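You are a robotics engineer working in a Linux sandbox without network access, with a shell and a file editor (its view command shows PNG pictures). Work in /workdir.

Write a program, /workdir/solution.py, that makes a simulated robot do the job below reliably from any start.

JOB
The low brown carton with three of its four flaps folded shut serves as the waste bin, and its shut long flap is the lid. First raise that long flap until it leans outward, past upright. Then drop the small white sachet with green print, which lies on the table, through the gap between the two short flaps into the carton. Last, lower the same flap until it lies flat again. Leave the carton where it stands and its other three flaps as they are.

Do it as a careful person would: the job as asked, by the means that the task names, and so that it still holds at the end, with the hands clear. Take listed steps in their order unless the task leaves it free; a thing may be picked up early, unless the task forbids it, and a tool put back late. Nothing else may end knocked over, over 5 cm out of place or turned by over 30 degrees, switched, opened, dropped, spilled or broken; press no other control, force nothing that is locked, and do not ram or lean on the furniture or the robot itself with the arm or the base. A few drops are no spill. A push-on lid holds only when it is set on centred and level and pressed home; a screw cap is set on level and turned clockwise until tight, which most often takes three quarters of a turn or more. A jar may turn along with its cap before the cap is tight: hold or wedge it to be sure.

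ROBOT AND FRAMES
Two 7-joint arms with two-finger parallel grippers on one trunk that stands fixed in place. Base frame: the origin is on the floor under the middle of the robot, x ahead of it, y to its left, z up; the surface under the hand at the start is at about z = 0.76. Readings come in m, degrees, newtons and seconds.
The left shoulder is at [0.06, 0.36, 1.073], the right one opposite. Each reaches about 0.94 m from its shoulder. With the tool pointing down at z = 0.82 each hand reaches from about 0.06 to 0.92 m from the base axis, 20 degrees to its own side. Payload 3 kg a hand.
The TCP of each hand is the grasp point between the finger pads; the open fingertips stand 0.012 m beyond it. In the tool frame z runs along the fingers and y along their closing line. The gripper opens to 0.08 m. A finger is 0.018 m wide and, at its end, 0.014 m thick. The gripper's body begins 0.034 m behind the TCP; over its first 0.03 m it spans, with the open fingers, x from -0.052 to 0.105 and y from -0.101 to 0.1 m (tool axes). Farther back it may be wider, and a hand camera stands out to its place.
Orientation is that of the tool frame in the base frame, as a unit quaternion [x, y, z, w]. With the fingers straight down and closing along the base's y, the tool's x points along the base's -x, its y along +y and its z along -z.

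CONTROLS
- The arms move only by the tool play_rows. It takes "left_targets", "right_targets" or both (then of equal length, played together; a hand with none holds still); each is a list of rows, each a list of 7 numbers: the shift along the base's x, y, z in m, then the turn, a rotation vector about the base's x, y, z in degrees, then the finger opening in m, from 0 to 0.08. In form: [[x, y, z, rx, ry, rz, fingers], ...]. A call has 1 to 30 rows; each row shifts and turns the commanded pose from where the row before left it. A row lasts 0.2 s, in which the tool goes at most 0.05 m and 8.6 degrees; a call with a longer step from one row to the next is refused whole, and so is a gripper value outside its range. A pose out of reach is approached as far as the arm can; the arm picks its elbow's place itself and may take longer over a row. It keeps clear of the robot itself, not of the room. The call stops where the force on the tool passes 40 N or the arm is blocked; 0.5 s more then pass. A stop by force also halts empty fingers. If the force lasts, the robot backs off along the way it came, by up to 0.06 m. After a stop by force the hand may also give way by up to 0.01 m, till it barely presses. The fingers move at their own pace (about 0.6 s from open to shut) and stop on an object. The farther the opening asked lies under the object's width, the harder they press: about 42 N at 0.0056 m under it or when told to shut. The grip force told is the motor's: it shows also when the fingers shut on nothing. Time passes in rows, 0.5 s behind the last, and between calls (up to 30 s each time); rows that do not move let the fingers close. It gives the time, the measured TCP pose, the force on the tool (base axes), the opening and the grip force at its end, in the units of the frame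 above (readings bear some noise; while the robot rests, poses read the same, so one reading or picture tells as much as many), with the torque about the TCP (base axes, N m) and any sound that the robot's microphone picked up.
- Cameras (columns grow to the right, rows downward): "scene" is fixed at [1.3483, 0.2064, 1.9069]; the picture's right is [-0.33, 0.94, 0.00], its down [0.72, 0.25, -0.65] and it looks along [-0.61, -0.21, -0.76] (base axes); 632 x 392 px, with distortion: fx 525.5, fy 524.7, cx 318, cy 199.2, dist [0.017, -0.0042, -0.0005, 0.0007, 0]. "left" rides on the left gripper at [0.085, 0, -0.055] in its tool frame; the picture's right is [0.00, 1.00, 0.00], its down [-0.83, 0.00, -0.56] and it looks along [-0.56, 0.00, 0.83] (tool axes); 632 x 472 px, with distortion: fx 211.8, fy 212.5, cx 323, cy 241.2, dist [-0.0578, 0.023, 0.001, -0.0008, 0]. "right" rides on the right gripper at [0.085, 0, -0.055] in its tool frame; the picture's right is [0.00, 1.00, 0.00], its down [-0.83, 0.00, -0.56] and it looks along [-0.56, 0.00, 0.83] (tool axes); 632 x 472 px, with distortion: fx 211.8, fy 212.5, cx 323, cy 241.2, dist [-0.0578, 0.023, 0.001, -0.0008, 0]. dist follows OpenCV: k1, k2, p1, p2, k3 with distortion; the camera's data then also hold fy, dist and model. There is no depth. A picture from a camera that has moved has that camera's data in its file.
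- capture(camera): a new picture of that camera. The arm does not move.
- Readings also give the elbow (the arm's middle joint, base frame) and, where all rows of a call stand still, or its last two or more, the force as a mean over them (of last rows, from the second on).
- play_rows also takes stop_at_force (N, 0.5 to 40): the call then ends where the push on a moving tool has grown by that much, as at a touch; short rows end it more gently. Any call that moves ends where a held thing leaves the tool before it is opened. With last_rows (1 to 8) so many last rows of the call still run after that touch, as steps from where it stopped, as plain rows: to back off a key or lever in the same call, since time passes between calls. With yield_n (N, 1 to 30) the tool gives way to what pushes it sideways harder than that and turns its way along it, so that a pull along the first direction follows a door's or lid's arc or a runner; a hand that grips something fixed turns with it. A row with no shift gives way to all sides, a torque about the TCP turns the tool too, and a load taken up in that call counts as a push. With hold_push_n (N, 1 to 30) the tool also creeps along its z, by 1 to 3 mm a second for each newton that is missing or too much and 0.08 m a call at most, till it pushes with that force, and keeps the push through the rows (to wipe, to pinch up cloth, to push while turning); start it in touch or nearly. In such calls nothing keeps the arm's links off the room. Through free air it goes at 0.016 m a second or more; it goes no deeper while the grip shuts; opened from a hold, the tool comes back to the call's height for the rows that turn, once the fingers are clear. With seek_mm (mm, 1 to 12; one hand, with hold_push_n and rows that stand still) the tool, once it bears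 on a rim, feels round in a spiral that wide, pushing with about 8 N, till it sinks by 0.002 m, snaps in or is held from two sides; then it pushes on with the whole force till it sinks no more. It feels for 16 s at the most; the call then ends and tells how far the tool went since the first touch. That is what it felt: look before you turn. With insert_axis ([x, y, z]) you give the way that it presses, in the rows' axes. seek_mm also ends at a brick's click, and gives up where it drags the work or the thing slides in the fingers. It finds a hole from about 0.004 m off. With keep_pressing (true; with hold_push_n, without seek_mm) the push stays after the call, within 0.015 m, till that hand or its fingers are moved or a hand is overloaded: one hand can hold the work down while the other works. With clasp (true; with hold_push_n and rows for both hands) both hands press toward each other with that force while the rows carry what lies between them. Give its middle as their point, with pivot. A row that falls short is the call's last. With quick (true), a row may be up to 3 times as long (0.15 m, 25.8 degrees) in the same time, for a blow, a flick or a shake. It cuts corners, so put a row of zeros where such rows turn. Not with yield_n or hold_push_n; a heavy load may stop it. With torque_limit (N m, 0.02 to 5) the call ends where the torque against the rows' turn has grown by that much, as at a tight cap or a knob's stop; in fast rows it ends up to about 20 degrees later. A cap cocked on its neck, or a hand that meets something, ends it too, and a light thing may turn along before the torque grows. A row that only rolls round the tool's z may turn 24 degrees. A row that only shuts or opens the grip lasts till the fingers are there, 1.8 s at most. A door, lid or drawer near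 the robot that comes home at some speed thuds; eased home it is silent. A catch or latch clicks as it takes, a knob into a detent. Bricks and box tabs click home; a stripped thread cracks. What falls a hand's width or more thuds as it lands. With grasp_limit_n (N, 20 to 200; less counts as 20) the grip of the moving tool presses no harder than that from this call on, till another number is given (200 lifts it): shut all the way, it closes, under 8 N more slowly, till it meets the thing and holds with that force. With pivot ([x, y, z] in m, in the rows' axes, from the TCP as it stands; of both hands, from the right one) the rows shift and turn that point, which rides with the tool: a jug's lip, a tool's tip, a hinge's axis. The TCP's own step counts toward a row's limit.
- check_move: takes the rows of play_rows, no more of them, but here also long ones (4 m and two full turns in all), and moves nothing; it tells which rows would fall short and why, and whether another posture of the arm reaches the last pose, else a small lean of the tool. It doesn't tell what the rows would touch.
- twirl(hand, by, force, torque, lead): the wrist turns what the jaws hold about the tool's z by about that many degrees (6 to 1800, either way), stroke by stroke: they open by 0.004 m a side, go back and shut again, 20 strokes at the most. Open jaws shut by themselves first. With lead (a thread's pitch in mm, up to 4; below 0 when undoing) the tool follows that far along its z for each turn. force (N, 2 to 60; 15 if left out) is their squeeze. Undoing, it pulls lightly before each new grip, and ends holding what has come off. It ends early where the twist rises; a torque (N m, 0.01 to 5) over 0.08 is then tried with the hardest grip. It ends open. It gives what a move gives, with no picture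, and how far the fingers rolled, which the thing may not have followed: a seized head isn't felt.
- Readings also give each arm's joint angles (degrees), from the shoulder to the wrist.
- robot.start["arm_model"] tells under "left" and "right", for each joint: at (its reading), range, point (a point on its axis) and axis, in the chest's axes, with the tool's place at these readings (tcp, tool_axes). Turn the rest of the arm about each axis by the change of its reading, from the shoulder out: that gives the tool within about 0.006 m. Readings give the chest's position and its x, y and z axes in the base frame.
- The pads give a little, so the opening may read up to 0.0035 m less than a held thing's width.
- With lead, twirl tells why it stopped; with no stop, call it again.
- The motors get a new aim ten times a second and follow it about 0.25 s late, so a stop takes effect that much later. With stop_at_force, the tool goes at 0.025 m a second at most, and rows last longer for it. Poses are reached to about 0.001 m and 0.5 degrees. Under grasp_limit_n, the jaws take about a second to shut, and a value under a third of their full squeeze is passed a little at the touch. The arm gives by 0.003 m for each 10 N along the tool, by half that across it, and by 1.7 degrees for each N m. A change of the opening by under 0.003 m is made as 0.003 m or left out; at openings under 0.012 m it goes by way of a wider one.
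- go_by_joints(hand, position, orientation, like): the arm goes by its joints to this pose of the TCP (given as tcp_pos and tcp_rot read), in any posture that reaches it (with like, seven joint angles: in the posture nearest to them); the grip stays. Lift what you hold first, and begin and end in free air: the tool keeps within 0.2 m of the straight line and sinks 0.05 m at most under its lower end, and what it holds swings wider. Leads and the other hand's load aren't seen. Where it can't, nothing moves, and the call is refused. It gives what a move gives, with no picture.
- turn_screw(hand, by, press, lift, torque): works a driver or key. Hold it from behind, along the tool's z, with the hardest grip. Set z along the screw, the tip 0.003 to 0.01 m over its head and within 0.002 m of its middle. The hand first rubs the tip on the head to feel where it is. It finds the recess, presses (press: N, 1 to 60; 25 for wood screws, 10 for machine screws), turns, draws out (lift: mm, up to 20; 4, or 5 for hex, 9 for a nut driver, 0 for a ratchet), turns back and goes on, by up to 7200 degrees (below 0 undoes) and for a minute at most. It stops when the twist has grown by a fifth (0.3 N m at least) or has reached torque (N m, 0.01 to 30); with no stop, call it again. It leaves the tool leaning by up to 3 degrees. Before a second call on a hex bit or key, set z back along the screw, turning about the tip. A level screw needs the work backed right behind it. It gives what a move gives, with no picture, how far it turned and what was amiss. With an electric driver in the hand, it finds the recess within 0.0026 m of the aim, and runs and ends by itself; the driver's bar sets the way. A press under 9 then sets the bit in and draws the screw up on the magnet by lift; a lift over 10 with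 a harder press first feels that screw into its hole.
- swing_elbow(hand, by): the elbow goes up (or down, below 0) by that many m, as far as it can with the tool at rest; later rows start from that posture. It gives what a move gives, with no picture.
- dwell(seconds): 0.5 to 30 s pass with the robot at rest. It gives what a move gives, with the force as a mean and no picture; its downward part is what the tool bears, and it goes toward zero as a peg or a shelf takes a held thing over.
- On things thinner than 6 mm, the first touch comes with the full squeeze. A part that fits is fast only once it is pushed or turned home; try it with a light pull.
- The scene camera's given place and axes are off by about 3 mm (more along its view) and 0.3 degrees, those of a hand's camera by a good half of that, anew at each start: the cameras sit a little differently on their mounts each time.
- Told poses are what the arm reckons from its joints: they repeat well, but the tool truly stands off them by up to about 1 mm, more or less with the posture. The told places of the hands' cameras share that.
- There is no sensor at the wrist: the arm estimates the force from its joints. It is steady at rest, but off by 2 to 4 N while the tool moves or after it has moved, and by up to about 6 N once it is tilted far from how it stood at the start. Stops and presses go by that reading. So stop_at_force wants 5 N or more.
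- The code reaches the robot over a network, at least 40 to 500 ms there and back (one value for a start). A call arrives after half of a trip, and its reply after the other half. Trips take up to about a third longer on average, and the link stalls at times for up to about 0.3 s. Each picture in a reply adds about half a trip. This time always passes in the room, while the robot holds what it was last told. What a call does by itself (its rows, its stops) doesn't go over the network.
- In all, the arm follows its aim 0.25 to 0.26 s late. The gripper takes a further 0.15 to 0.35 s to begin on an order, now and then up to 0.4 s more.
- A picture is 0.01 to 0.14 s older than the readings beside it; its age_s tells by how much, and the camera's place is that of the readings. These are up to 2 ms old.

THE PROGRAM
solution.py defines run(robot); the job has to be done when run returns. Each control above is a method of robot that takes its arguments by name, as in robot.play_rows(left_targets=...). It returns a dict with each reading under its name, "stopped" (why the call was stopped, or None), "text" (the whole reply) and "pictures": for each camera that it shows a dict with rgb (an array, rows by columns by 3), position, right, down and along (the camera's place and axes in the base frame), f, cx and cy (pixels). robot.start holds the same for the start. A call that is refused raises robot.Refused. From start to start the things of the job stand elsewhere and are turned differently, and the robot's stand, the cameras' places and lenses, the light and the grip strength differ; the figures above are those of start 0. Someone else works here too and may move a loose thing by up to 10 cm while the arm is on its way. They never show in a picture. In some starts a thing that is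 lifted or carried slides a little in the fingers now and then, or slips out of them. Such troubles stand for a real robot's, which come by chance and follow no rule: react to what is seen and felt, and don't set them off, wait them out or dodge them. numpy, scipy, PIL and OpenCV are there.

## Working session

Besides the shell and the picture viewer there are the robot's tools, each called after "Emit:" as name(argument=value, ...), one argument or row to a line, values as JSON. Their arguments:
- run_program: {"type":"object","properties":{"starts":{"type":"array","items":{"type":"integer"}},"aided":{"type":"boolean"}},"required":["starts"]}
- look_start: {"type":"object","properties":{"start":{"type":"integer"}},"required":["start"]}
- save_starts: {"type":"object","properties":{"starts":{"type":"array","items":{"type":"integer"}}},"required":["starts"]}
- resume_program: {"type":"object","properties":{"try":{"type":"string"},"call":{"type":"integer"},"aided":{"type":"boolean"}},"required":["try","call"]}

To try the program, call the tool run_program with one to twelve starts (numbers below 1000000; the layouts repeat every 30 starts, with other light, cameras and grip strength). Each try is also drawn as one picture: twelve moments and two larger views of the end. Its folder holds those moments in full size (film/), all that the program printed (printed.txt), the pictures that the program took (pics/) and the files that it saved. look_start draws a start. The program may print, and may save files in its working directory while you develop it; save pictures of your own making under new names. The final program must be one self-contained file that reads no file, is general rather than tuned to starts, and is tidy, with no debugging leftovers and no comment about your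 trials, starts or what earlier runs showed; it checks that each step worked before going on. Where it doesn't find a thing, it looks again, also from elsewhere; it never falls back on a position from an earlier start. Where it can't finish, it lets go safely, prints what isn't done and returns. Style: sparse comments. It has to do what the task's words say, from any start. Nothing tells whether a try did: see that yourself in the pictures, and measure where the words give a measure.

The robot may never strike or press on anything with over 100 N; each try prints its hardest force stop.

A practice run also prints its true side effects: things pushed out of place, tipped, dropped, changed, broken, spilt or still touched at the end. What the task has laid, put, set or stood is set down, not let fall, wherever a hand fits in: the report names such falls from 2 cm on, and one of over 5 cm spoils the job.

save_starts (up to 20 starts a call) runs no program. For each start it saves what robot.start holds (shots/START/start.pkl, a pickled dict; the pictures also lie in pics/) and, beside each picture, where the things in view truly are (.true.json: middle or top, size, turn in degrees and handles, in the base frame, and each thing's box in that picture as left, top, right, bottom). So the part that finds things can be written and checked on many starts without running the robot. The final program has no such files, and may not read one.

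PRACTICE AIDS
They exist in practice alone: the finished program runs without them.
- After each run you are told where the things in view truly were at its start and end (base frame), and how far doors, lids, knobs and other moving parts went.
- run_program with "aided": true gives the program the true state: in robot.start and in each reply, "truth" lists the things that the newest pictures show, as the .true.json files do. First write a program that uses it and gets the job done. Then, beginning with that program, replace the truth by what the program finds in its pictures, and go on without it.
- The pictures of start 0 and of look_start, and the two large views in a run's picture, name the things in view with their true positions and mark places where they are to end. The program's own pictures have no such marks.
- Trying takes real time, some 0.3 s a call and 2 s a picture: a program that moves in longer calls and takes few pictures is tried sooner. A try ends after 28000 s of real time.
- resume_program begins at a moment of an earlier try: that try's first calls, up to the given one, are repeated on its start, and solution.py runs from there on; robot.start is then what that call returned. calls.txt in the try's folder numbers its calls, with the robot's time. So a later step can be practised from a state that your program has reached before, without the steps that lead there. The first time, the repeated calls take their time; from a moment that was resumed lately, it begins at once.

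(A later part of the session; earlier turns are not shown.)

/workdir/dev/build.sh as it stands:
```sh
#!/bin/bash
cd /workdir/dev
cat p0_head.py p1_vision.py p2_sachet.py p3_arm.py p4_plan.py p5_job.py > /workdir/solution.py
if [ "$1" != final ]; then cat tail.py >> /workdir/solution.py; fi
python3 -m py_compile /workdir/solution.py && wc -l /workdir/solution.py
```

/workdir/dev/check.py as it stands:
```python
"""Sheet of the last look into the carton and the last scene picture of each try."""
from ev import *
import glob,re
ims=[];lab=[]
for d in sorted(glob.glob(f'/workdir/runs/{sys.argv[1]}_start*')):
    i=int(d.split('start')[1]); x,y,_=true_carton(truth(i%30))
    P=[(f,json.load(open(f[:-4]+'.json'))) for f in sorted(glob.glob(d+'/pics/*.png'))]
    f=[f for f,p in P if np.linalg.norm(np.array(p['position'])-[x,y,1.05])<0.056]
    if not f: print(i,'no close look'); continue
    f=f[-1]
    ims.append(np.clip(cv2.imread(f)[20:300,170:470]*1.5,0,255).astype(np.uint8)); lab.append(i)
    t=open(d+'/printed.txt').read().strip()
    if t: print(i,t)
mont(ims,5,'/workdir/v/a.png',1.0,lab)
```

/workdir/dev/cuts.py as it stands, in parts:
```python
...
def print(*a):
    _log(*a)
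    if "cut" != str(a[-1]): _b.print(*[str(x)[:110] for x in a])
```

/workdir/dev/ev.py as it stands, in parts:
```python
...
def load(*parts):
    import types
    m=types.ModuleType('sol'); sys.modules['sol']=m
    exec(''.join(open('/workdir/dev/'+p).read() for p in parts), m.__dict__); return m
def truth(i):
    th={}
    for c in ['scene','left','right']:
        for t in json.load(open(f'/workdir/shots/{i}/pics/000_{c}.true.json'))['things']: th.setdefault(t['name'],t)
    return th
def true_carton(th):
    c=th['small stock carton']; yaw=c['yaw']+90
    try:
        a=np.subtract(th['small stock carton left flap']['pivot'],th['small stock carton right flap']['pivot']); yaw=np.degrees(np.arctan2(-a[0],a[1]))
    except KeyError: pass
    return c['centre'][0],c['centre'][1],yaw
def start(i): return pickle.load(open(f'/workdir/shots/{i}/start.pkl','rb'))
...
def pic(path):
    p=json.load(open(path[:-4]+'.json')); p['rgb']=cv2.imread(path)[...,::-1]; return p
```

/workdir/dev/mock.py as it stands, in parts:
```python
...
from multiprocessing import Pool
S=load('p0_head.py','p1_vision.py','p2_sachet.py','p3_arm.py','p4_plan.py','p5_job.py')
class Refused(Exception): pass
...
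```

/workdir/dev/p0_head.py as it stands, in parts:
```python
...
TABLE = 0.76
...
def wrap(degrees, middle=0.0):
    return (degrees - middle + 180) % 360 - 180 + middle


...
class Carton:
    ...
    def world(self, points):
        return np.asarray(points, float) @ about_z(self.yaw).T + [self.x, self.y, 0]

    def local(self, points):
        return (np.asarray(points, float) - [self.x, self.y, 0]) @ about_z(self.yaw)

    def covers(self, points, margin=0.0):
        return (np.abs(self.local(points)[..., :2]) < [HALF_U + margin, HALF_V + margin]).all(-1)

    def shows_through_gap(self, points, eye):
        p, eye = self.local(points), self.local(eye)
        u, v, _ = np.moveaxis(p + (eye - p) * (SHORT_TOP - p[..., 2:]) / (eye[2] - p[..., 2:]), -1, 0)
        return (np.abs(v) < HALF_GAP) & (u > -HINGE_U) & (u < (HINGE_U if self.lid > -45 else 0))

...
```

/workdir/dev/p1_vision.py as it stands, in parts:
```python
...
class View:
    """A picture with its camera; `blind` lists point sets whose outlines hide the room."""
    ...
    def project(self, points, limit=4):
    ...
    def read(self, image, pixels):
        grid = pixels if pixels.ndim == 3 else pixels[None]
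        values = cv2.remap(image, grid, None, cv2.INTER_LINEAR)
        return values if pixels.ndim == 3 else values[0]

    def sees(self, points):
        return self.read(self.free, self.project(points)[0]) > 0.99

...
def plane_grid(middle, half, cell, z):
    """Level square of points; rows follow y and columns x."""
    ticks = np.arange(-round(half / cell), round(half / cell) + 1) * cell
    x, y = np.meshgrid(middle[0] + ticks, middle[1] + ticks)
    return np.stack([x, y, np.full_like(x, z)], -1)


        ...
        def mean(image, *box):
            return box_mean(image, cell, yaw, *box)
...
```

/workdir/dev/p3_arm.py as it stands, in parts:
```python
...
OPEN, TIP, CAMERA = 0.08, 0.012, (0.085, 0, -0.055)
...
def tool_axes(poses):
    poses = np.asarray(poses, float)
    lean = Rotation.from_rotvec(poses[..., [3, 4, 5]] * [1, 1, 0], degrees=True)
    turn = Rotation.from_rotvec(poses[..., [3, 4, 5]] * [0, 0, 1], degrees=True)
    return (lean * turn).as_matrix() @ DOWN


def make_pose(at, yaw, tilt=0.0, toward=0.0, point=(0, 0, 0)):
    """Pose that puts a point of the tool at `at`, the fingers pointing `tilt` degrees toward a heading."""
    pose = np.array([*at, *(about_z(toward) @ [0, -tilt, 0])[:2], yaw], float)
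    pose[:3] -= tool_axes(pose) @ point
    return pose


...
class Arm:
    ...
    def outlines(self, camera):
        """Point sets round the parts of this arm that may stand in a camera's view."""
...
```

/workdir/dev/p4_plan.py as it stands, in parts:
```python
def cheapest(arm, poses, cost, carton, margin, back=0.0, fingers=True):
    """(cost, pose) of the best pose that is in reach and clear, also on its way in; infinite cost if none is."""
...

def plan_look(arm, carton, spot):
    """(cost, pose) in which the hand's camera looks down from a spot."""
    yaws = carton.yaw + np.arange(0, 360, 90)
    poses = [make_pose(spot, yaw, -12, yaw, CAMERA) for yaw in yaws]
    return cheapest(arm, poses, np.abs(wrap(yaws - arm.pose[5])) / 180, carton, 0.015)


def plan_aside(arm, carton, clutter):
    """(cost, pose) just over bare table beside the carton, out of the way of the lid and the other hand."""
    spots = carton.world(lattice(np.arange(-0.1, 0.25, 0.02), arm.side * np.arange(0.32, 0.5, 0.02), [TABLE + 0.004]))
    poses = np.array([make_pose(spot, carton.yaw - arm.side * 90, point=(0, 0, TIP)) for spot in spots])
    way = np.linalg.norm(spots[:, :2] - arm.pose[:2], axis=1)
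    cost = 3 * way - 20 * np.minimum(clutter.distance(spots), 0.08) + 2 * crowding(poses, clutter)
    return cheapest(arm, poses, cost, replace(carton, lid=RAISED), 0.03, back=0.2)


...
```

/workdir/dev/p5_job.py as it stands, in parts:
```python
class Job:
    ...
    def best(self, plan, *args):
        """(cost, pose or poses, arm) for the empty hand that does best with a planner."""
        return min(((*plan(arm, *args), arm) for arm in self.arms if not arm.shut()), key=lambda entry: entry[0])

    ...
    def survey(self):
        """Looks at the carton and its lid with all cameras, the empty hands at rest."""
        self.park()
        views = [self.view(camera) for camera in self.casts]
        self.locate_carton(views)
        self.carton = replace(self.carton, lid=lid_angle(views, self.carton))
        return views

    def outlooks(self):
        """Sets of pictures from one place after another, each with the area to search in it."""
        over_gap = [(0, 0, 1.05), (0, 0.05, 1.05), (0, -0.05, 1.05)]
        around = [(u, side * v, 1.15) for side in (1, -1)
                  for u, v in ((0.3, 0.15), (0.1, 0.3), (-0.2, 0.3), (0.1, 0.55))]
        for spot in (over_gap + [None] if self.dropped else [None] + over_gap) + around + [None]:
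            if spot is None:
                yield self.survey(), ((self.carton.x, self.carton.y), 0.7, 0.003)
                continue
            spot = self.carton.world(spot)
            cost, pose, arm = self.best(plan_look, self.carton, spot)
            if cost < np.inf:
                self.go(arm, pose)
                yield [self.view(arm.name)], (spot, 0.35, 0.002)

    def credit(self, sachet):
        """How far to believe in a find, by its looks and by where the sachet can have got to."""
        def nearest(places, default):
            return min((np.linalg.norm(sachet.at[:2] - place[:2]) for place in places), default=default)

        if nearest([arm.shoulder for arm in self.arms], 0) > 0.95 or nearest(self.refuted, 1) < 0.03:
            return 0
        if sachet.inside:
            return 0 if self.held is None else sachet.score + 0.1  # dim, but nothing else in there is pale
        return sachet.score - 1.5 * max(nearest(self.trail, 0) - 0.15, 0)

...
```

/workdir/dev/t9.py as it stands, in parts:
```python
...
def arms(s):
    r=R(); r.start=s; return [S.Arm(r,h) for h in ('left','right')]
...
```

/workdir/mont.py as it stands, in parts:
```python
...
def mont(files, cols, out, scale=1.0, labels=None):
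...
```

View /workdir/v/a.png

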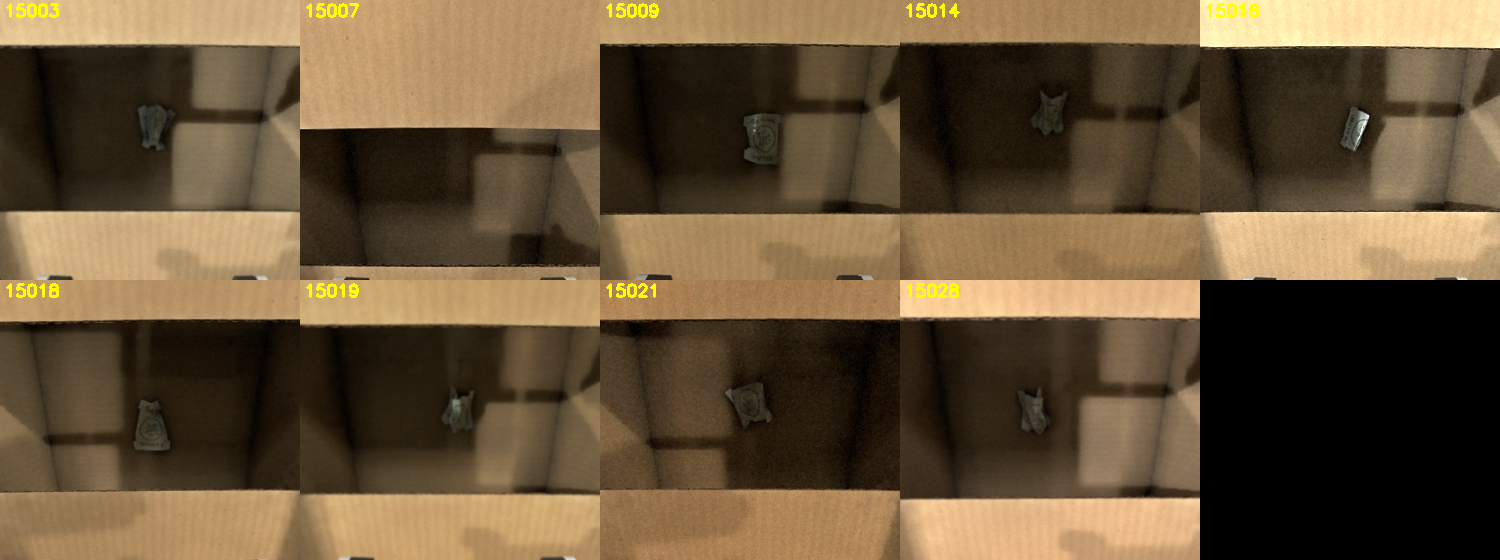

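Emit:
run_program(
  starts=[18000,18002,18004,18007,18014,18016,18019,18020,18023,18028],
)

```text
start 18000: the program ran to its end; ended at 104 s after 51 calls; force stops 0; side effects: none; picture: runs/041_start18000/film.png
truly, at the start (base frame, m): small stock carton back flap middle [0.669, -0.065, 0.912], turned to -90.0 degrees (shut -90.0, open 60.0); fennel sachet middle [0.801, 0.142, 0.763]; small stock carton middle [0.6, -0.072, 0.833], turned -84.0 degrees; small stock carton right flap middle [0.612, -0.19, 0.907], turned to -90.0 degrees (shut -90.0, open 60.0); small stock carton left flap middle [0.588, 0.046, 0.907], turned to -90.0 degrees (shut -90.0, open 60.0); small stock carton front flap middle [0.405, -0.092, 0.946], turned to 60.0 degrees (shut -90.0, open 60.0)
truly, at the end (base frame, m): small stock carton back flap middle [0.669, -0.065, 0.912], turned to -90.0 degrees (shut -90.0, open 60.0); small stock carton middle [0.6, -0.072, 0.833], turned -84.0 degrees; small stock carton front flap middle [0.405, -0.092, 0.946], turned to 60.0 degrees (shut -90.0, open 60.0); small stock carton right flap middle [0.612, -0.19, 0.907], turned to -90.0 degrees (shut -90.0, open 60.0)
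truly, parts that move: small stock carton back flap turns from -90 (shut) to 60 (open) degrees: -90 at the start, -90 to 36.3 on the way, -90 at the end; small stock carton right flap turns from -90 (shut) to 60 (open) degrees: -90 at the start, -90 to -90 on the way, -90 at the end; small stock carton left flap turns from -90 (shut) to 60 (open) degrees: -90 at the start, -90 to -90 on the way, -90 at the end; small stock carton front flap turns from -90 (shut) to 60 (open) degrees: 60 at the start, 60 to 60 on the way, 60 at the end

start 18002: the program ran to its end; ended at 141 s after 79 calls; force stops 0; side effects: none; picture: runs/041_start18002/film.png
truly, at the start (base frame, m): small stock carton back flap middle [0.657, -0.177, 0.912], turned to -90.0 degrees (shut -90.0, open 60.0); fennel sachet middle [0.751, 0.092, 0.763]; small stock carton middle [0.588, -0.171, 0.833], turned -95.0 degrees; small stock carton front flap middle [0.393, -0.153, 0.946], turned to 60.0 degrees (shut -90.0, open 60.0); small stock carton right flap middle [0.577, -0.289, 0.907], turned to -90.0 degrees (shut -90.0, open 60.0); small stock carton left flap middle [0.599, -0.053, 0.907], turned to -90.0 degrees (shut -90.0, open 60.0)
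truly, at the end (base frame, m): small stock carton back flap middle [0.657, -0.177, 0.912], turned to -90.0 degrees (shut -90.0, open 60.0); small stock carton middle [0.588, -0.171, 0.833], turned -95.0 degrees; small stock carton right flap middle [0.577, -0.289, 0.907], turned to -90.0 degrees (shut -90.0, open 60.0); small stock carton front flap middle [0.393, -0.153, 0.946], turned to 60.0 degrees (shut -90.0, open 60.0)
truly, parts that move: small stock carton back flap turns from -90 (shut) to 60 (open) degrees: -90 at the start, -90 to 37.3 on the way, -90 at the end; small stock carton front flap turns from -90 (shut) to 60 (open) degrees: 60 at the start, 60 to 60 on the way, 60 at the end; small stock carton right flap turns from -90 (shut) to 60 (open) degrees: -90 at the start, -90 to -90 on the way, -90 at the end; small stock carton left flap turns from -90 (shut) to 60 (open) degrees: -90 at the start, -90 to -90 on the way, -90 at the end; left flap of the carton for bare foam turns from -90 (shut) to 174 (open) degrees: 174 at the start, 174 to 174 on the way, 174 at the end
The sachet was let go in the gap, but could not be seen inside the carton.

start 18004: the program ran to its end; ended at 104 s after 51 calls; force stops 0; side effects: none; picture: runs/041_start18004/film.png
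truly, at the start (base frame, m): small stock carton back flap middle [0.695, -0.164, 0.912], turned to -90.0 degrees (shut -90.0, open 60.0); fennel sachet middle [0.801, 0.092, 0.763]; small stock carton middle [0.626, -0.16, 0.833], turned -93.0 degrees; small stock carton left flap middle [0.633, -0.042, 0.907], turned to -90.0 degrees (shut -90.0, open 60.0); small stock carton right flap middle [0.619, -0.278, 0.907], turned to -90.0 degrees (shut -90.0, open 60.0); small stock carton front flap middle [0.43, -0.148, 0.946], turned to 60.0 degrees (shut -90.0, open 60.0)
truly, at the end (base frame, m): small stock carton back flap middle [0.695, -0.164, 0.912], turned to -90.0 degrees (shut -90.0, open 60.0); small stock carton middle [0.626, -0.16, 0.833], turned -93.0 degrees; small stock carton front flap middle [0.431, -0.148, 0.946], turned to 60.0 degrees (shut -90.0, open 60.0); small stock carton right flap middle [0.619, -0.278, 0.907], turned to -90.0 degrees (shut -90.0, open 60.0)
truly, parts that move: small stock carton back flap turns from -90 (shut) to 60 (open) degrees: -90 at the start, -90 to 36 on the way, -90 at the end; small stock carton left flap turns from -90 (shut) to 60 (open) degrees: -90 at the start, -90 to -90 on the way, -90 at the end; small stock carton right flap turns from -90 (shut) to 60 (open) degrees: -90 at the start, -90 to -90 on the way, -90 at the end; small stock carton front flap turns from -90 (shut) to 60 (open) degrees: 60 at the start, 60 to 60 on the way, 60 at the end

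start 18007: the program ran to its end; ended at 100 s after 54 calls; force stops 0; side effects: none; picture: runs/041_start18007/film.png
truly, at the start (base frame, m): small stock carton back flap middle [0.617, -0.145, 0.912], turned to -90.0 degrees (shut -90.0, open 60.0); fennel sachet middle [0.701, 0.142, 0.763]; small stock carton middle [0.548, -0.146, 0.833], turned -89.0 degrees; small stock carton front flap middle [0.352, -0.148, 0.946], turned to 60.0 degrees (shut -90.0, open 60.0); small stock carton right flap middle [0.549, -0.264, 0.907], turned to -90.0 degrees (shut -90.0, open 60.0); small stock carton left flap middle [0.547, -0.028, 0.907], turned to -90.0 degrees (shut -90.0, open 60.0)
truly, at the end (base frame, m): small stock carton back flap middle [0.617, -0.145, 0.912], turned to -90.0 degrees (shut -90.0, open 60.0); small stock carton middle [0.548, -0.146, 0.833], turned -89.0 degrees; small stock carton right flap middle [0.549, -0.264, 0.907], turned to -90.0 degrees (shut -90.0, open 60.0); small stock carton front flap middle [0.352, -0.148, 0.946], turned to 60.0 degrees (shut -90.0, open 60.0); small kraft card middle [0.654, 0.479, 0.852], turned -90.0 degrees
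truly, parts that move: small stock carton back flap turns from -90 (shut) to 60 (open) degrees: -90 at the start, -90 to 37.4 on the way, -90 at the end; small stock carton front flap turns from -90 (shut) to 60 (open) degrees: 60 at the start, 60 to 60 on the way, 60 at the end; small stock carton right flap turns from -90 (shut) to 60 (open) degrees: -90 at the start, -90 to -90 on the way, -90 at the end; small stock carton left flap turns from -90 (shut) to 60 (open) degrees: -90 at the start, -90 to -90 on the way, -90 at the end

start 18014: the program ran to its end; ended at 95 s after 50 calls; force stops 0; side effects: none; picture: runs/041_start18014/film.png
truly, at the start (base frame, m): small stock carton back flap middle [0.715, -0.125, 0.912], turned to -90.0 degrees (shut -90.0, open 60.0); fennel sachet middle [0.801, 0.142, 0.763]; small stock carton middle [0.646, -0.125, 0.833], turned -90.0 degrees; small stock carton front flap middle [0.45, -0.127, 0.946], turned to 60.0 degrees (shut -90.0, open 60.0); small stock carton right flap middle [0.647, -0.244, 0.907], turned to -90.0 degrees (shut -90.0, open 60.0); small stock carton left flap middle [0.645, -0.007, 0.907], turned to -90.0 degrees (shut -90.0, open 60.0)
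truly, at the end (base frame, m): small stock carton back flap middle [0.715, -0.125, 0.912], turned to -90.0 degrees (shut -90.0, open 60.0); small stock carton middle [0.646, -0.125, 0.833], turned -90.0 degrees; small stock carton front flap middle [0.45, -0.127, 0.946], turned to 60.0 degrees (shut -90.0, open 60.0); small stock carton right flap middle [0.647, -0.244, 0.907], turned to -90.0 degrees (shut -90.0, open 60.0)
truly, parts that move: small stock carton back flap turns from -90 (shut) to 60 (open) degrees: -90 at the start, -90 to 37.5 on the way, -90 at the end; small stock carton front flap turns from -90 (shut) to 60 (open) degrees: 60 at the start, 60 to 60 on the way, 60 at the end; small stock carton right flap turns from -90 (shut) to 60 (open) degrees: -90 at the start, -90 to -90 on the way, -90 at the end; small stock carton left flap turns from -90 (shut) to 60 (open) degrees: -90 at the start, -90 to -90 on the way, -90 at the end

start 18016: the program ran to its end; ended at 102 s after 50 calls; force stops 0; side effects: none; picture: runs/041_start18016/film.png
truly, at the start (base frame, m): small stock carton back flap middle [0.681, -0.126, 0.912], turned to -90.0 degrees (shut -90.0, open 60.0); fennel sachet middle [0.751, 0.142, 0.763]; small stock carton middle [0.612, -0.124, 0.833], turned -92.0 degrees; small stock carton right flap middle [0.609, -0.242, 0.907], turned to -90.0 degrees (shut -90.0, open 60.0); small stock carton left flap middle [0.615, -0.006, 0.907], turned to -90.0 degrees (shut -90.0, open 60.0); small stock carton front flap middle [0.416, -0.119, 0.946], turned to 60.0 degrees (shut -90.0, open 60.0); narrow foam corner middle [0.764, -0.456, 0.822], turned 146.0 degrees; foam corner middle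 [0.712, -0.653, 0.877], turned 162.0 degrees
truly, at the end (base frame, m): small stock carton back flap middle [0.681, -0.126, 0.912], turned to -90.0 degrees (shut -90.0, open 60.0); small stock carton middle [0.612, -0.124, 0.833], turned -92.0 degrees; small stock carton right flap middle [0.609, -0.242, 0.907], turned to -90.0 degrees (shut -90.0, open 60.0); small stock carton front flap middle [0.416, -0.119, 0.946], turned to 60.0 degrees (shut -90.0, open 60.0)
truly, parts that move: small stock carton back flap turns from -90 (shut) to 60 (open) degrees: -90 at the start, -90 to 35 on the way, -90 at the end; small stock carton right flap turns from -90 (shut) to 60 (open) degrees: -90 at the start, -90 to -90 on the way, -90 at the end; small stock carton left flap turns from -90 (shut) to 60 (open) degrees: -90 at the start, -90 to -90 on the way, -90 at the end; small stock carton front flap turns from -90 (shut) to 60 (open) degrees: 60 at the start, 60 to 60 on the way, 60 at the end

start 18019: the program ran to its end; ended at 115 s after 50 calls; force stops 0; side effects: none; picture: runs/041_start18019/film.png
truly, at the start (base frame, m): small stock carton back flap middle [0.708, -0.179, 0.912], turned to -90.0 degrees (shut -90.0, open 60.0); fennel sachet middle [0.801, 0.092, 0.763]; small stock carton middle [0.639, -0.181, 0.833], turned -89.0 degrees; small stock carton front flap middle [0.443, -0.186, 0.946], turned to 60.0 degrees (shut -90.0, open 60.0); small stock carton right flap middle [0.642, -0.3, 0.907], turned to -90.0 degrees (shut -90.0, open 60.0); small stock carton left flap middle [0.636, -0.063, 0.907], turned to -90.0 degrees (shut -90.0, open 60.0); thin parcel tape roll middle [0.55, 0.2, 0.778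], turned -90.0 degrees
truly, at the end (base frame, m): small stock carton back flap middle [0.708, -0.179, 0.912], turned to -90.0 degrees (shut -90.0, open 60.0); small stock carton middle [0.639, -0.181, 0.833], turned -89.0 degrees; small stock carton front flap middle [0.443, -0.186, 0.946], turned to 60.0 degrees (shut -90.0, open 60.0); small stock carton right flap middle [0.642, -0.3, 0.907], turned to -90.0 degrees (shut -90.0, open 60.0)
truly, parts that move: small stock carton back flap turns from -90 (shut) to 60 (open) degrees: -90 at the start, -90 to 36 on the way, -90 at the end; small stock carton front flap turns from -90 (shut) to 60 (open) degrees: 60 at the start, 60 to 60 on the way, 60 at the end; small stock carton right flap turns from -90 (shut) to 60 (open) degrees: -90 at the start, -90 to -90 on the way, -90 at the end; small stock carton left flap turns from -90 (shut) to 60 (open) degrees: -90 at the start, -90 to -90 on the way, -90 at the end

start 18020: the program ran to its end; ended at 110 s after 50 calls; force stops 0; side effects: none; picture: runs/041_start18020/film.png
truly, at the start (base frame, m): small stock carton back flap middle [0.689, -0.057, 0.912], turned to -90.0 degrees (shut -90.0, open 60.0); fennel sachet middle [0.801, 0.192, 0.763]; small stock carton middle [0.62, -0.056, 0.833], turned -91.0 degrees; small stock carton front flap middle [0.424, -0.053, 0.946], turned to 60.0 degrees (shut -90.0, open 60.0); small stock carton right flap middle [0.618, -0.174, 0.907], turned to -90.0 degrees (shut -90.0, open 60.0); small stock carton left flap middle [0.622, 0.062, 0.907], turned to -90.0 degrees (shut -90.0, open 60.0)
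truly, at the end (base frame, m): small stock carton back flap middle [0.689, -0.057, 0.912], turned to -90.0 degrees (shut -90.0, open 60.0); small stock carton middle [0.62, -0.056, 0.833], turned -91.0 degrees; small stock carton right flap middle [0.618, -0.174, 0.907], turned to -90.0 degrees (shut -90.0, open 60.0)
truly, parts that move: small stock carton back flap turns from -90 (shut) to 60 (open) degrees: -90 at the start, -90 to 35.4 on the way, -90 at the end; small stock carton front flap turns from -90 (shut) to 60 (open) degrees: 60 at the start, 60 to 60 on the way, 60 at the end; small stock carton right flap turns from -90 (shut) to 60 (open) degrees: -90 at the start, -90 to -90 on the way, -90 at the end; small stock carton left flap turns from -90 (shut) to 60 (open) degrees: -90 at the start, -90 to -90 on the way, -90 at the end

start 18023: the program ran to its end; ended at 98 s after 50 calls; force stops 0; side effects: none; picture: runs/041_start18023/film.png
truly, at the start (base frame, m): small stock carton back flap middle [0.733, -0.069, 0.912], turned to -90.0 degrees (shut -90.0, open 60.0); fennel sachet middle [0.801, 0.192, 0.763]; small stock carton middle [0.664, -0.069, 0.833], turned -90.0 degrees; small stock carton front flap middle [0.468, -0.07, 0.946], turned to 60.0 degrees (shut -90.0, open 60.0); small stock carton left flap middle [0.664, 0.049, 0.907], turned to -90.0 degrees (shut -90.0, open 60.0); small stock carton right flap middle [0.664, -0.187, 0.907], turned to -90.0 degrees (shut -90.0, open 60.0); thin parcel tape roll middle [0.55, 0.3, 0.778], turned -90.0 degrees
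truly, at the end (base frame, m): small stock carton back flap middle [0.733, -0.069, 0.912], turned to -90.0 degrees (shut -90.0, open 60.0); small stock carton middle [0.664, -0.069, 0.833], turned -90.0 degrees; small stock carton front flap middle [0.468, -0.07, 0.946], turned to 60.0 degrees (shut -90.0, open 60.0)
truly, parts that move: small stock carton back flap turns from -90 (shut) to 60 (open) degrees: -90 at the start, -90 to 34.6 on the way, -90 at the end; small stock carton front flap turns from -90 (shut) to 60 (open) degrees: 60 at the start, 60 to 60 on the way, 60 at the end; small stock carton left flap turns from -90 (shut) to 60 (open) degrees: -90 at the start, -90 to -90 on the way, -90 at the end; small stock carton right flap turns from -90 (shut) to 60 (open) degrees: -90 at the start, -90 to -90 on the way, -90 at the end

start 18028: the program ran to its end; ended at 111 s after 50 calls; force stops 0; side effects: none; picture: runs/041_start18028/film.png
truly, at the start (base frame, m): small stock carton back flap middle [0.686, -0.145, 0.912], turned to -90.0 degrees (shut -90.0, open 60.0); fennel sachet middle [0.801, 0.142, 0.763]; small stock carton middle [0.617, -0.145, 0.833], turned -90.0 degrees; small stock carton left flap middle [0.617, -0.027, 0.907], turned to -90.0 degrees (shut -90.0, open 60.0); small stock carton right flap middle [0.617, -0.264, 0.907], turned to -90.0 degrees (shut -90.0, open 60.0); small stock carton front flap middle [0.421, -0.144, 0.946], turned to 60.0 degrees (shut -90.0, open 60.0); thin parcel tape roll middle [0.55, 0.25, 0.778], turned -90.0 degrees
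truly, at the end (base frame, m): small stock carton back flap middle [0.686, -0.145, 0.912], turned to -90.0 degrees (shut -90.0, open 60.0); small stock carton middle [0.617, -0.145, 0.833], turned -90.0 degrees; small stock carton front flap middle [0.421, -0.144, 0.946], turned to 60.0 degrees (shut -90.0, open 60.0); small stock carton right flap middle [0.617, -0.264, 0.907], turned to -90.0 degrees (shut -90.0, open 60.0)
truly, parts that move: small stock carton back flap turns from -90 (shut) to 60 (open) degrees: -90 at the start, -90 to 35.7 on the way, -90 at the end; small stock carton left flap turns from -90 (shut) to 60 (open) degrees: -90 at the start, -90 to -90 on the way, -90 at the end; small stock carton right flap turns from -90 (shut) to 60 (open) degrees: -90 at the start, -90 to -90 on the way, -90 at the end; small stock carton front flap turns from -90 (shut) to 60 (open) degrees: 60 at the start, 60 to 60 on the way, 60 at the end
```

```bash
cd /workdir/dev; python3 check.py 041; cd ../runs/041_start18002; ls pics/*.png | sed 's/.*pics.//;s/.png//' | tr '\n' ' '; python3 - <<'E'
import cv2, numpy as np, glob, os
F=sorted(glob.glob('pics/*.png'))
k=[i for i,f in enumerate(F) if 'scene' in f and 36<int(os.path.basename(f)[:3])<46][0]
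F=[F[k-1]]+F[k+1:k+6]
ims=[cv2.resize(cv2.imread(f),(632,472)) for f in F]
for im,n in zip(ims,F):
    cv2.putText(im,n[5:-4],(5,25),0,0.8,(0,255,255),2)
g=np.vstack([np.hstack(ims[:3]),np.hstack(ims[3:6])])
g=(255*(g/255.)**0.65).astype(np.uint8)
cv2.imwrite('/workdir/v/b.png',g)
E
```

```text
18002 The sachet was let go in the gap, but could not be seen inside the carton.
000_left 000_right 000_scene 004_scene 005_right 006_left 009_right 010_scene 016_scene 017_right 018_left 021_left 022_scene 024_left 025_scene 027_left 038_left 039_scene 043_left 046_left 051_right 053_right 056_right 058_scene 059_right 060_left 063_left 065_left 068_left 072_right 074_right 077_right 079_right 081_scene 082_right 083_left 085_right 086_scene 094_scene 095_right 096_left 
```

View /workdir/v/b.png

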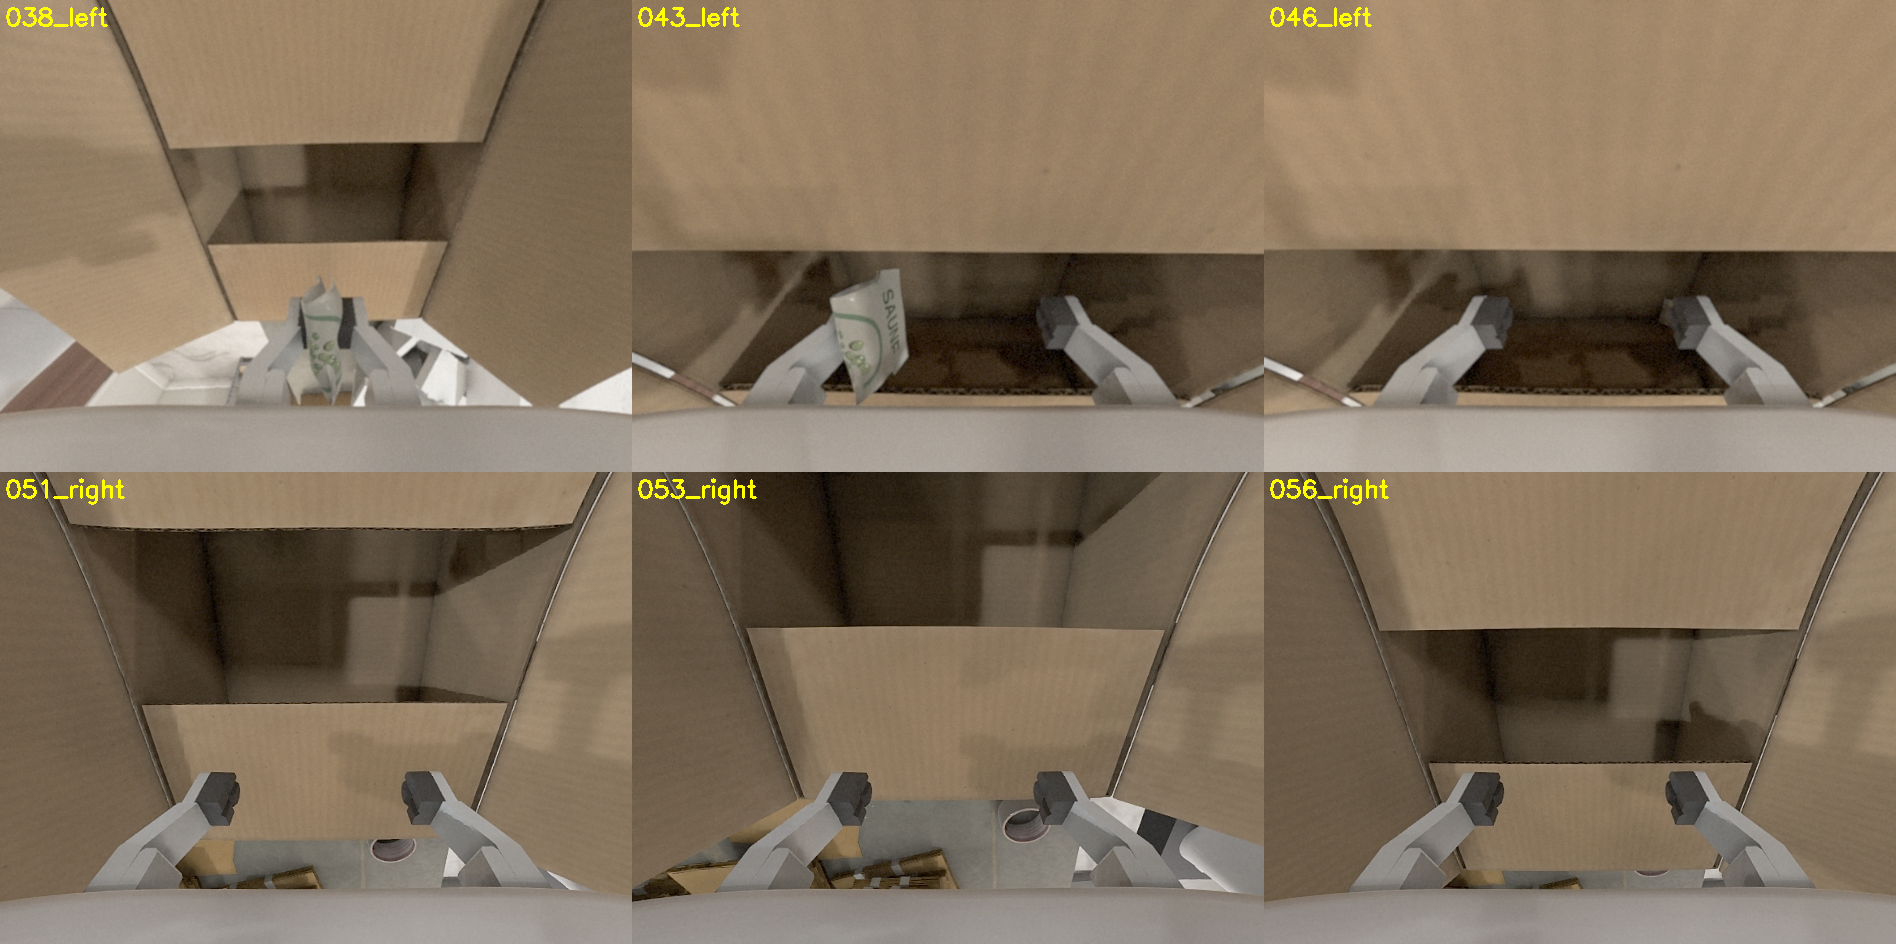

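View /workdir/v/a.png

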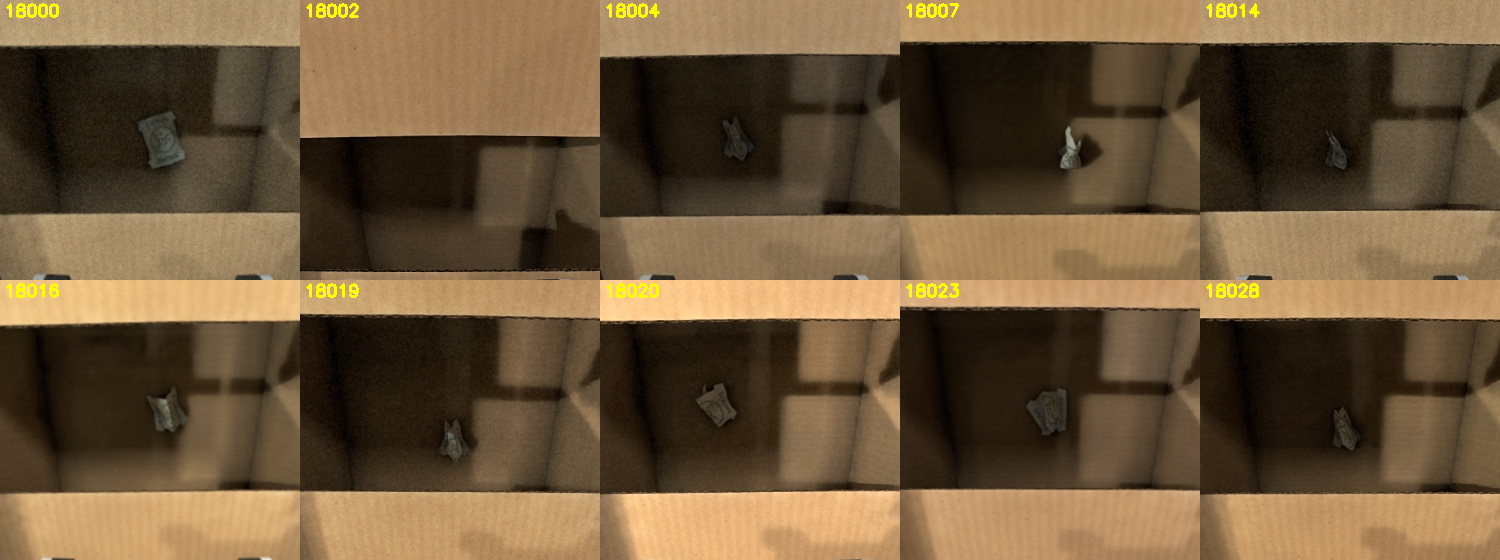

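```bash
cd /workdir/dev; grep -n "^def make_pose" -A12 p3_arm.py; grep -n "^def cheapest" -A16 p4_plan.py; cat > t47.py <<'E'
from ev import *
import glob,os
S=load('p0_head.py','p1_vision.py','p2_sachet.py')
d='/workdir/runs/041_start18002/pics/'
c=S.Carton(*true_carton(truth(2)),35.0)
def ray(v,px,z=0.77):
    g=S.plane_grid(c.world([0,0,0]),0.25,0.002,z).reshape(-1,3); q=v.project(g)[0]
    return g[np.linalg.norm(q-px,axis=1).argmin()]
v=S.View(pic(d+'046_left.png'),(0,0)); P=ray(v,[403,310]); print('sliver at',c.local(P).round(3))
ims=[];lab=[]
for f in sorted(glob.glob(d+'*.png')):
    n=os.path.basename(f)[:-4]
    if not 43<=int(n[:3])<=86: continue
    v=S.View(pic(f),(0,0))
    if c.shows_through_gap(P[None],v.eye)[0] and v.sees(P[None])[0]:
        x,y=v.project(P[None])[0][0]; im=cv2.getRectSubPix(cv2.imread(f),(70,70),(float(x),float(y)))
        ims.append(cv2.resize((255*(im/255.)**0.55).astype(np.uint8),(280,280),interpolation=cv2.INTER_CUBIC)); lab.append(n)
g=S.plane_grid(c.world([0,0,0]),0.2,0.002,0.765); seen=np.zeros(g.shape[:2],bool)
for n in('051_right','053_right','056_right'):
    v=S.View(pic(d+n+'.png'),(0,0)); seen|=c.shows_through_gap(g,v.eye)&v.sees(g)
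l=c.local(g[seen&c.covers(g)]); print('covered %.2f, v from %.3f to %.3f'%(seen[c.covers(g)].mean(),l[:,1].min(),l[:,1].max()))
mont(ims,5,'/workdir/v/b.png',1.0,lab)
E
python3 t47.py
```

```text
39:def make_pose(at, yaw, tilt=0.0, toward=0.0, point=(0, 0, 0)):
40-    """Pose that puts a point of the tool at `at`, the fingers pointing `tilt` degrees toward a heading."""
41-    pose = np.array([*at, *(about_z(toward) @ [0, -tilt, 0])[:2], yaw], float)
42-    pose[:3] -= tool_axes(pose) @ point
43-    return pose
44-
45-
46-def shifted(pose, by):
47-    return pose + np.array([*by, 0, 0, 0])
48-
49-
50-def backed(pose, distance):
51-    return shifted(pose, -distance * tool_axes(pose)[:, 2])
3:def cheapest(arm, poses, cost, carton, margin, back=0.0, fingers=True):
4-    """(cost, pose) of the best pose that is in reach and clear, also on its way in; infinite cost if none is."""
5-    poses = arm.unwound(poses)
6-    stretch = arm.stretch(poses)
7-    cost = np.where(stretch < STRETCH_LIMIT, cost + np.clip((stretch - 0.68) / 0.035, 0, 1), np.inf)
8-    cost[arm.link_clearance(poses, carton) < margin] = np.inf
9-    best = np.inf, None
10-    for i in np.argsort(cost):
11-        if cost[i] >= best[0]:
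12-            break
13-        way = np.array([backed(poses[i], d) for d in np.linspace(0, back, 5)])
14-        room = arm.body_clearance(way, carton).min()
15-        if fingers:
16-            room = min(room, arm.finger_clearance(way, carton).min())
17-        total = cost[i] + 2 * max(1 - room / 0.025, 0) ** 2
18-        if room > margin and total < best[0] and arm.stretch(way).max() < STRETCH_LIMIT:
19-            best = total, poses[i]
sliver at [ 0.114 -0.156  0.77 ]
covered 0.67, v from -0.102 to 0.151
```

View /workdir/v/b.png

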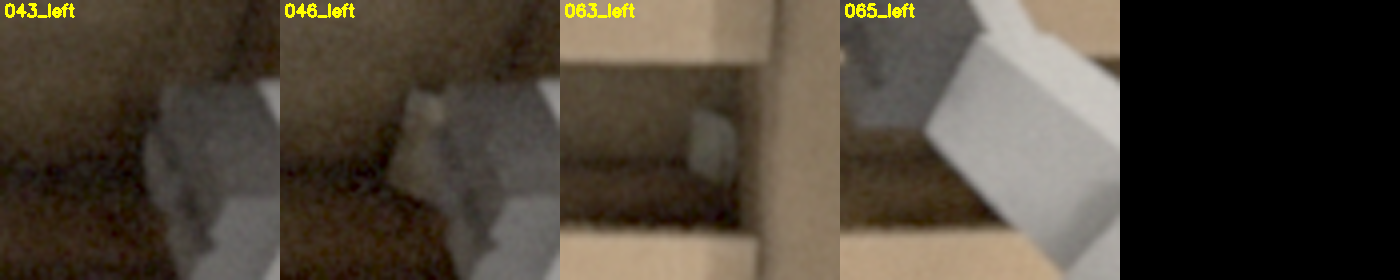

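```bash
cd /workdir/dev; python3 - <<'E'
s=open('p4_plan.py').read()
i=s.index("def plan_look("); j=s.index("def plan_aside(")
s=s[:i]+'''def plan_look(arm, carton, spot, aim):
    """(cost, pose) in which the hand's camera looks down from a spot and has `aim` in its picture."""
    yaws = carton.yaw + np.arange(0, 360, 90)
    poses = [make_pose(spot, yaw, -12, yaw, CAMERA) for yaw in yaws]
    cost = np.where(tool_axes(poses)[..., 0] @ (aim - spot) < 0, np.abs(wrap(yaws - arm.pose[5])) / 180, np.inf)
    return cheapest(arm, poses, cost, carton, 0.015)


'''+s[j:]
open('p4_plan.py','w').write(s)
s=open('p5_job.py').read()
i=s.index("        over_gap = [(0, 0, 1.05)"); j=s.index("    def credit(")
s=s[:i]+'''        over_gap = [[(0, v, 1.05), (0, -v, TABLE)] for v in (0, 0.09, -0.09)]
        around = [[(u, side * v, 1.15), (u, side * v, TABLE)] for side in (1, -1)
                  for u, v in ((0.3, 0.15), (0.1, 0.3), (-0.2, 0.3), (0.1, 0.55))]
        for line in (over_gap + [None] if self.dropped else [None] + over_gap) + around + [None]:
            if line is None:
                yield self.survey(), ((self.carton.x, self.carton.y), 0.7, 0.003)
                continue
            spot, aim = self.carton.world(line)
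            cost, pose, arm = self.best(plan_look, self.carton, spot, aim)
            if cost < np.inf:
                self.go(arm, pose)
                yield [self.view(arm.name)], (aim, 0.35, 0.002)

'''+s[j:]
open('p5_job.py','w').write(s)
E
sed -n 50,60p p0_head.py; sed -n 68,100p p3_arm.py; cat > t48.py <<'E'
from ev import *
S=load('p0_head.py','p1_vision.py','p2_sachet.py','p3_arm.py','p4_plan.py','p5_job.py')
A=np.array([[0,1,0],[-0.83,0,-0.56],[-0.56,0,0.83]]); A/=np.linalg.norm(A,axis=1,keepdims=True)
class R: pass
res=[]
for i in range(30):
    r=R(); r.start=start(i); job=S.Job(r); job.carton=c=S.Carton(*true_carton(truth(i)),35.0); job.dropped=True
    for a in job.arms: a.pose=np.array(a.rest,float)
    log=[]
    def go(arm,pose):
        for a in job.arms: a.pose=np.array(a.rest,float)
        arm.pose=pose; log.append(arm.name[0]+'%d'%round(S.wrap(pose[5]-c.yaw)))
    def view(cam):
        arm=job.arms[cam=='right']; T=S.tool_axes(arm.pose); p=dict(r.start['pictures'][cam]); ax=A@T.T
        p.update(position=arm.pose[:3]+T@S.CAMERA,right=ax[0],down=ax[1],along=ax[2]); return S.View(p,(0,0),arm.outlines(cam))
    job.go=go; job.view=view; job.survey=lambda:[]
    g=S.plane_grid(c.world([0,0,0]),0.22,0.004,0.765); seen=np.zeros(g.shape[:2],bool)
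    for k,(views,area) in enumerate(job.outlooks()):
        if k<3:
            for v in views: seen|=c.shows_through_gap(g,v.eye)&v.sees(g)
    res.append(seen[c.covers(g,-0.004)].mean())
    if i%5==0 or res[-1]<0.99: print(i,'%.3f'%res[-1],*log)
print(min(res))
E
python3 t48.py
```

```text
    x: float
    y: float
    yaw: float
    lid: float = SHUT

    def world(self, points):
        return np.asarray(points, float) @ about_z(self.yaw).T + [self.x, self.y, 0]

    def local(self, points):
        return (np.asarray(points, float) - [self.x, self.y, 0]) @ about_z(self.yaw)

class Arm:
    def __init__(self, robot, name):
        self.robot, self.name, self.side = robot, name, 1 if name == "left" else -1
        model = robot.start["arm_model"][name]
        joints = np.array(model["point"])
        self.shoulder = joints[0] + robot.start["chest position"]
        self.upper, self.fore = np.linalg.norm(joints[3] - joints[0]), np.linalg.norm(joints[4] - joints[3])
        hand = (np.array(model["tcp"]) - joints[4]) @ np.transpose(model["tool_axes"])
        self.offset, self.length = np.hypot(hand[0], hand[1]), hand[2]
        self.roll_range = model["range"][6]
        self.rest = make_pose([0.42, self.side * 0.42, 1.22], -self.side * 90)
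        self.aim = OPEN
        self.note(robot.start)

    def note(self, reply):
        axes = Rotation.from_quat(reply[f"{self.name}_tcp_rot"])
        z = axes.as_matrix()[:, 2]
        lean = unit(np.array([z[1], -z[0], 0])) * np.arctan2(np.hypot(z[0], z[1]), -z[2])
        level = (Rotation.from_rotvec(-lean) * axes).as_matrix() @ DOWN
        yaw = np.degrees(np.arctan2(level[1, 0], level[0, 0]))
        self.pose = self.unwound(np.array([*reply[f"{self.name}_tcp_pos"], *np.degrees(lean[:2]), yaw]))
        self.opening, self.joints = reply[f"{self.name}_opening"], reply[f"{self.name}_joint angles"]

    def heading(self, poses):
        return np.degrees(np.arctan2(poses[..., 1] - self.shoulder[1], poses[..., 0] - self.shoulder[0]))

    def unwound(self, poses):
        """The same poses with their yaw in the range of the last joint."""
        poses = np.array(poses, float)
        poses[..., 5] = wrap(poses[..., 5], self.heading(poses) + self.side * np.mean(self.roll_range))
        return poses

    def posture(self, poses):
0 0.996 r90 l-90 r90 l-180 l-180 l-180 l-180 r-180 r-180 r-180 r90
5 0.996 r90 l-90 r90 l-180 l-180 l-180 l-180 r-180 r-180 r90 r90
10 0.996 r90 l-90 r90 l-180 l-180 r-180 l-90 r-180 r-180 r90 r90
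15 1.000 r90 l-180 l-180 l180 l180 l-180 r90 r90 r90
20 0.996 r90 l-90 r90 l-90 l-90 l-90 r-180 r-180 r-180 r90
25 1.000 r90 r-180 r-180 l-180 l-180 l-180 r90 r90 r90
0.9952038369304557
```

```bash
cd /workdir/dev; ./build.sh final; cp ../solution.py final_v6.py; cat >> ../solution.py <<'E'


_outlooks = Job.outlooks
def _forced(self):
    if not self.dropped:
        yield from _outlooks(self)
        return
    first = []
    for views, area in _outlooks(self):
        if first is not None:
            first.append((views, area))
            if len(first) == 3:
                print([round(float(s.score), 2) if (s := self.spot(v, *a)) else None for v, a in first])
                yield from first
                first = None
        else:
            yield views, area
Job.outlooks = _forced
E
```

```text
1105 /workdir/solution.py
```

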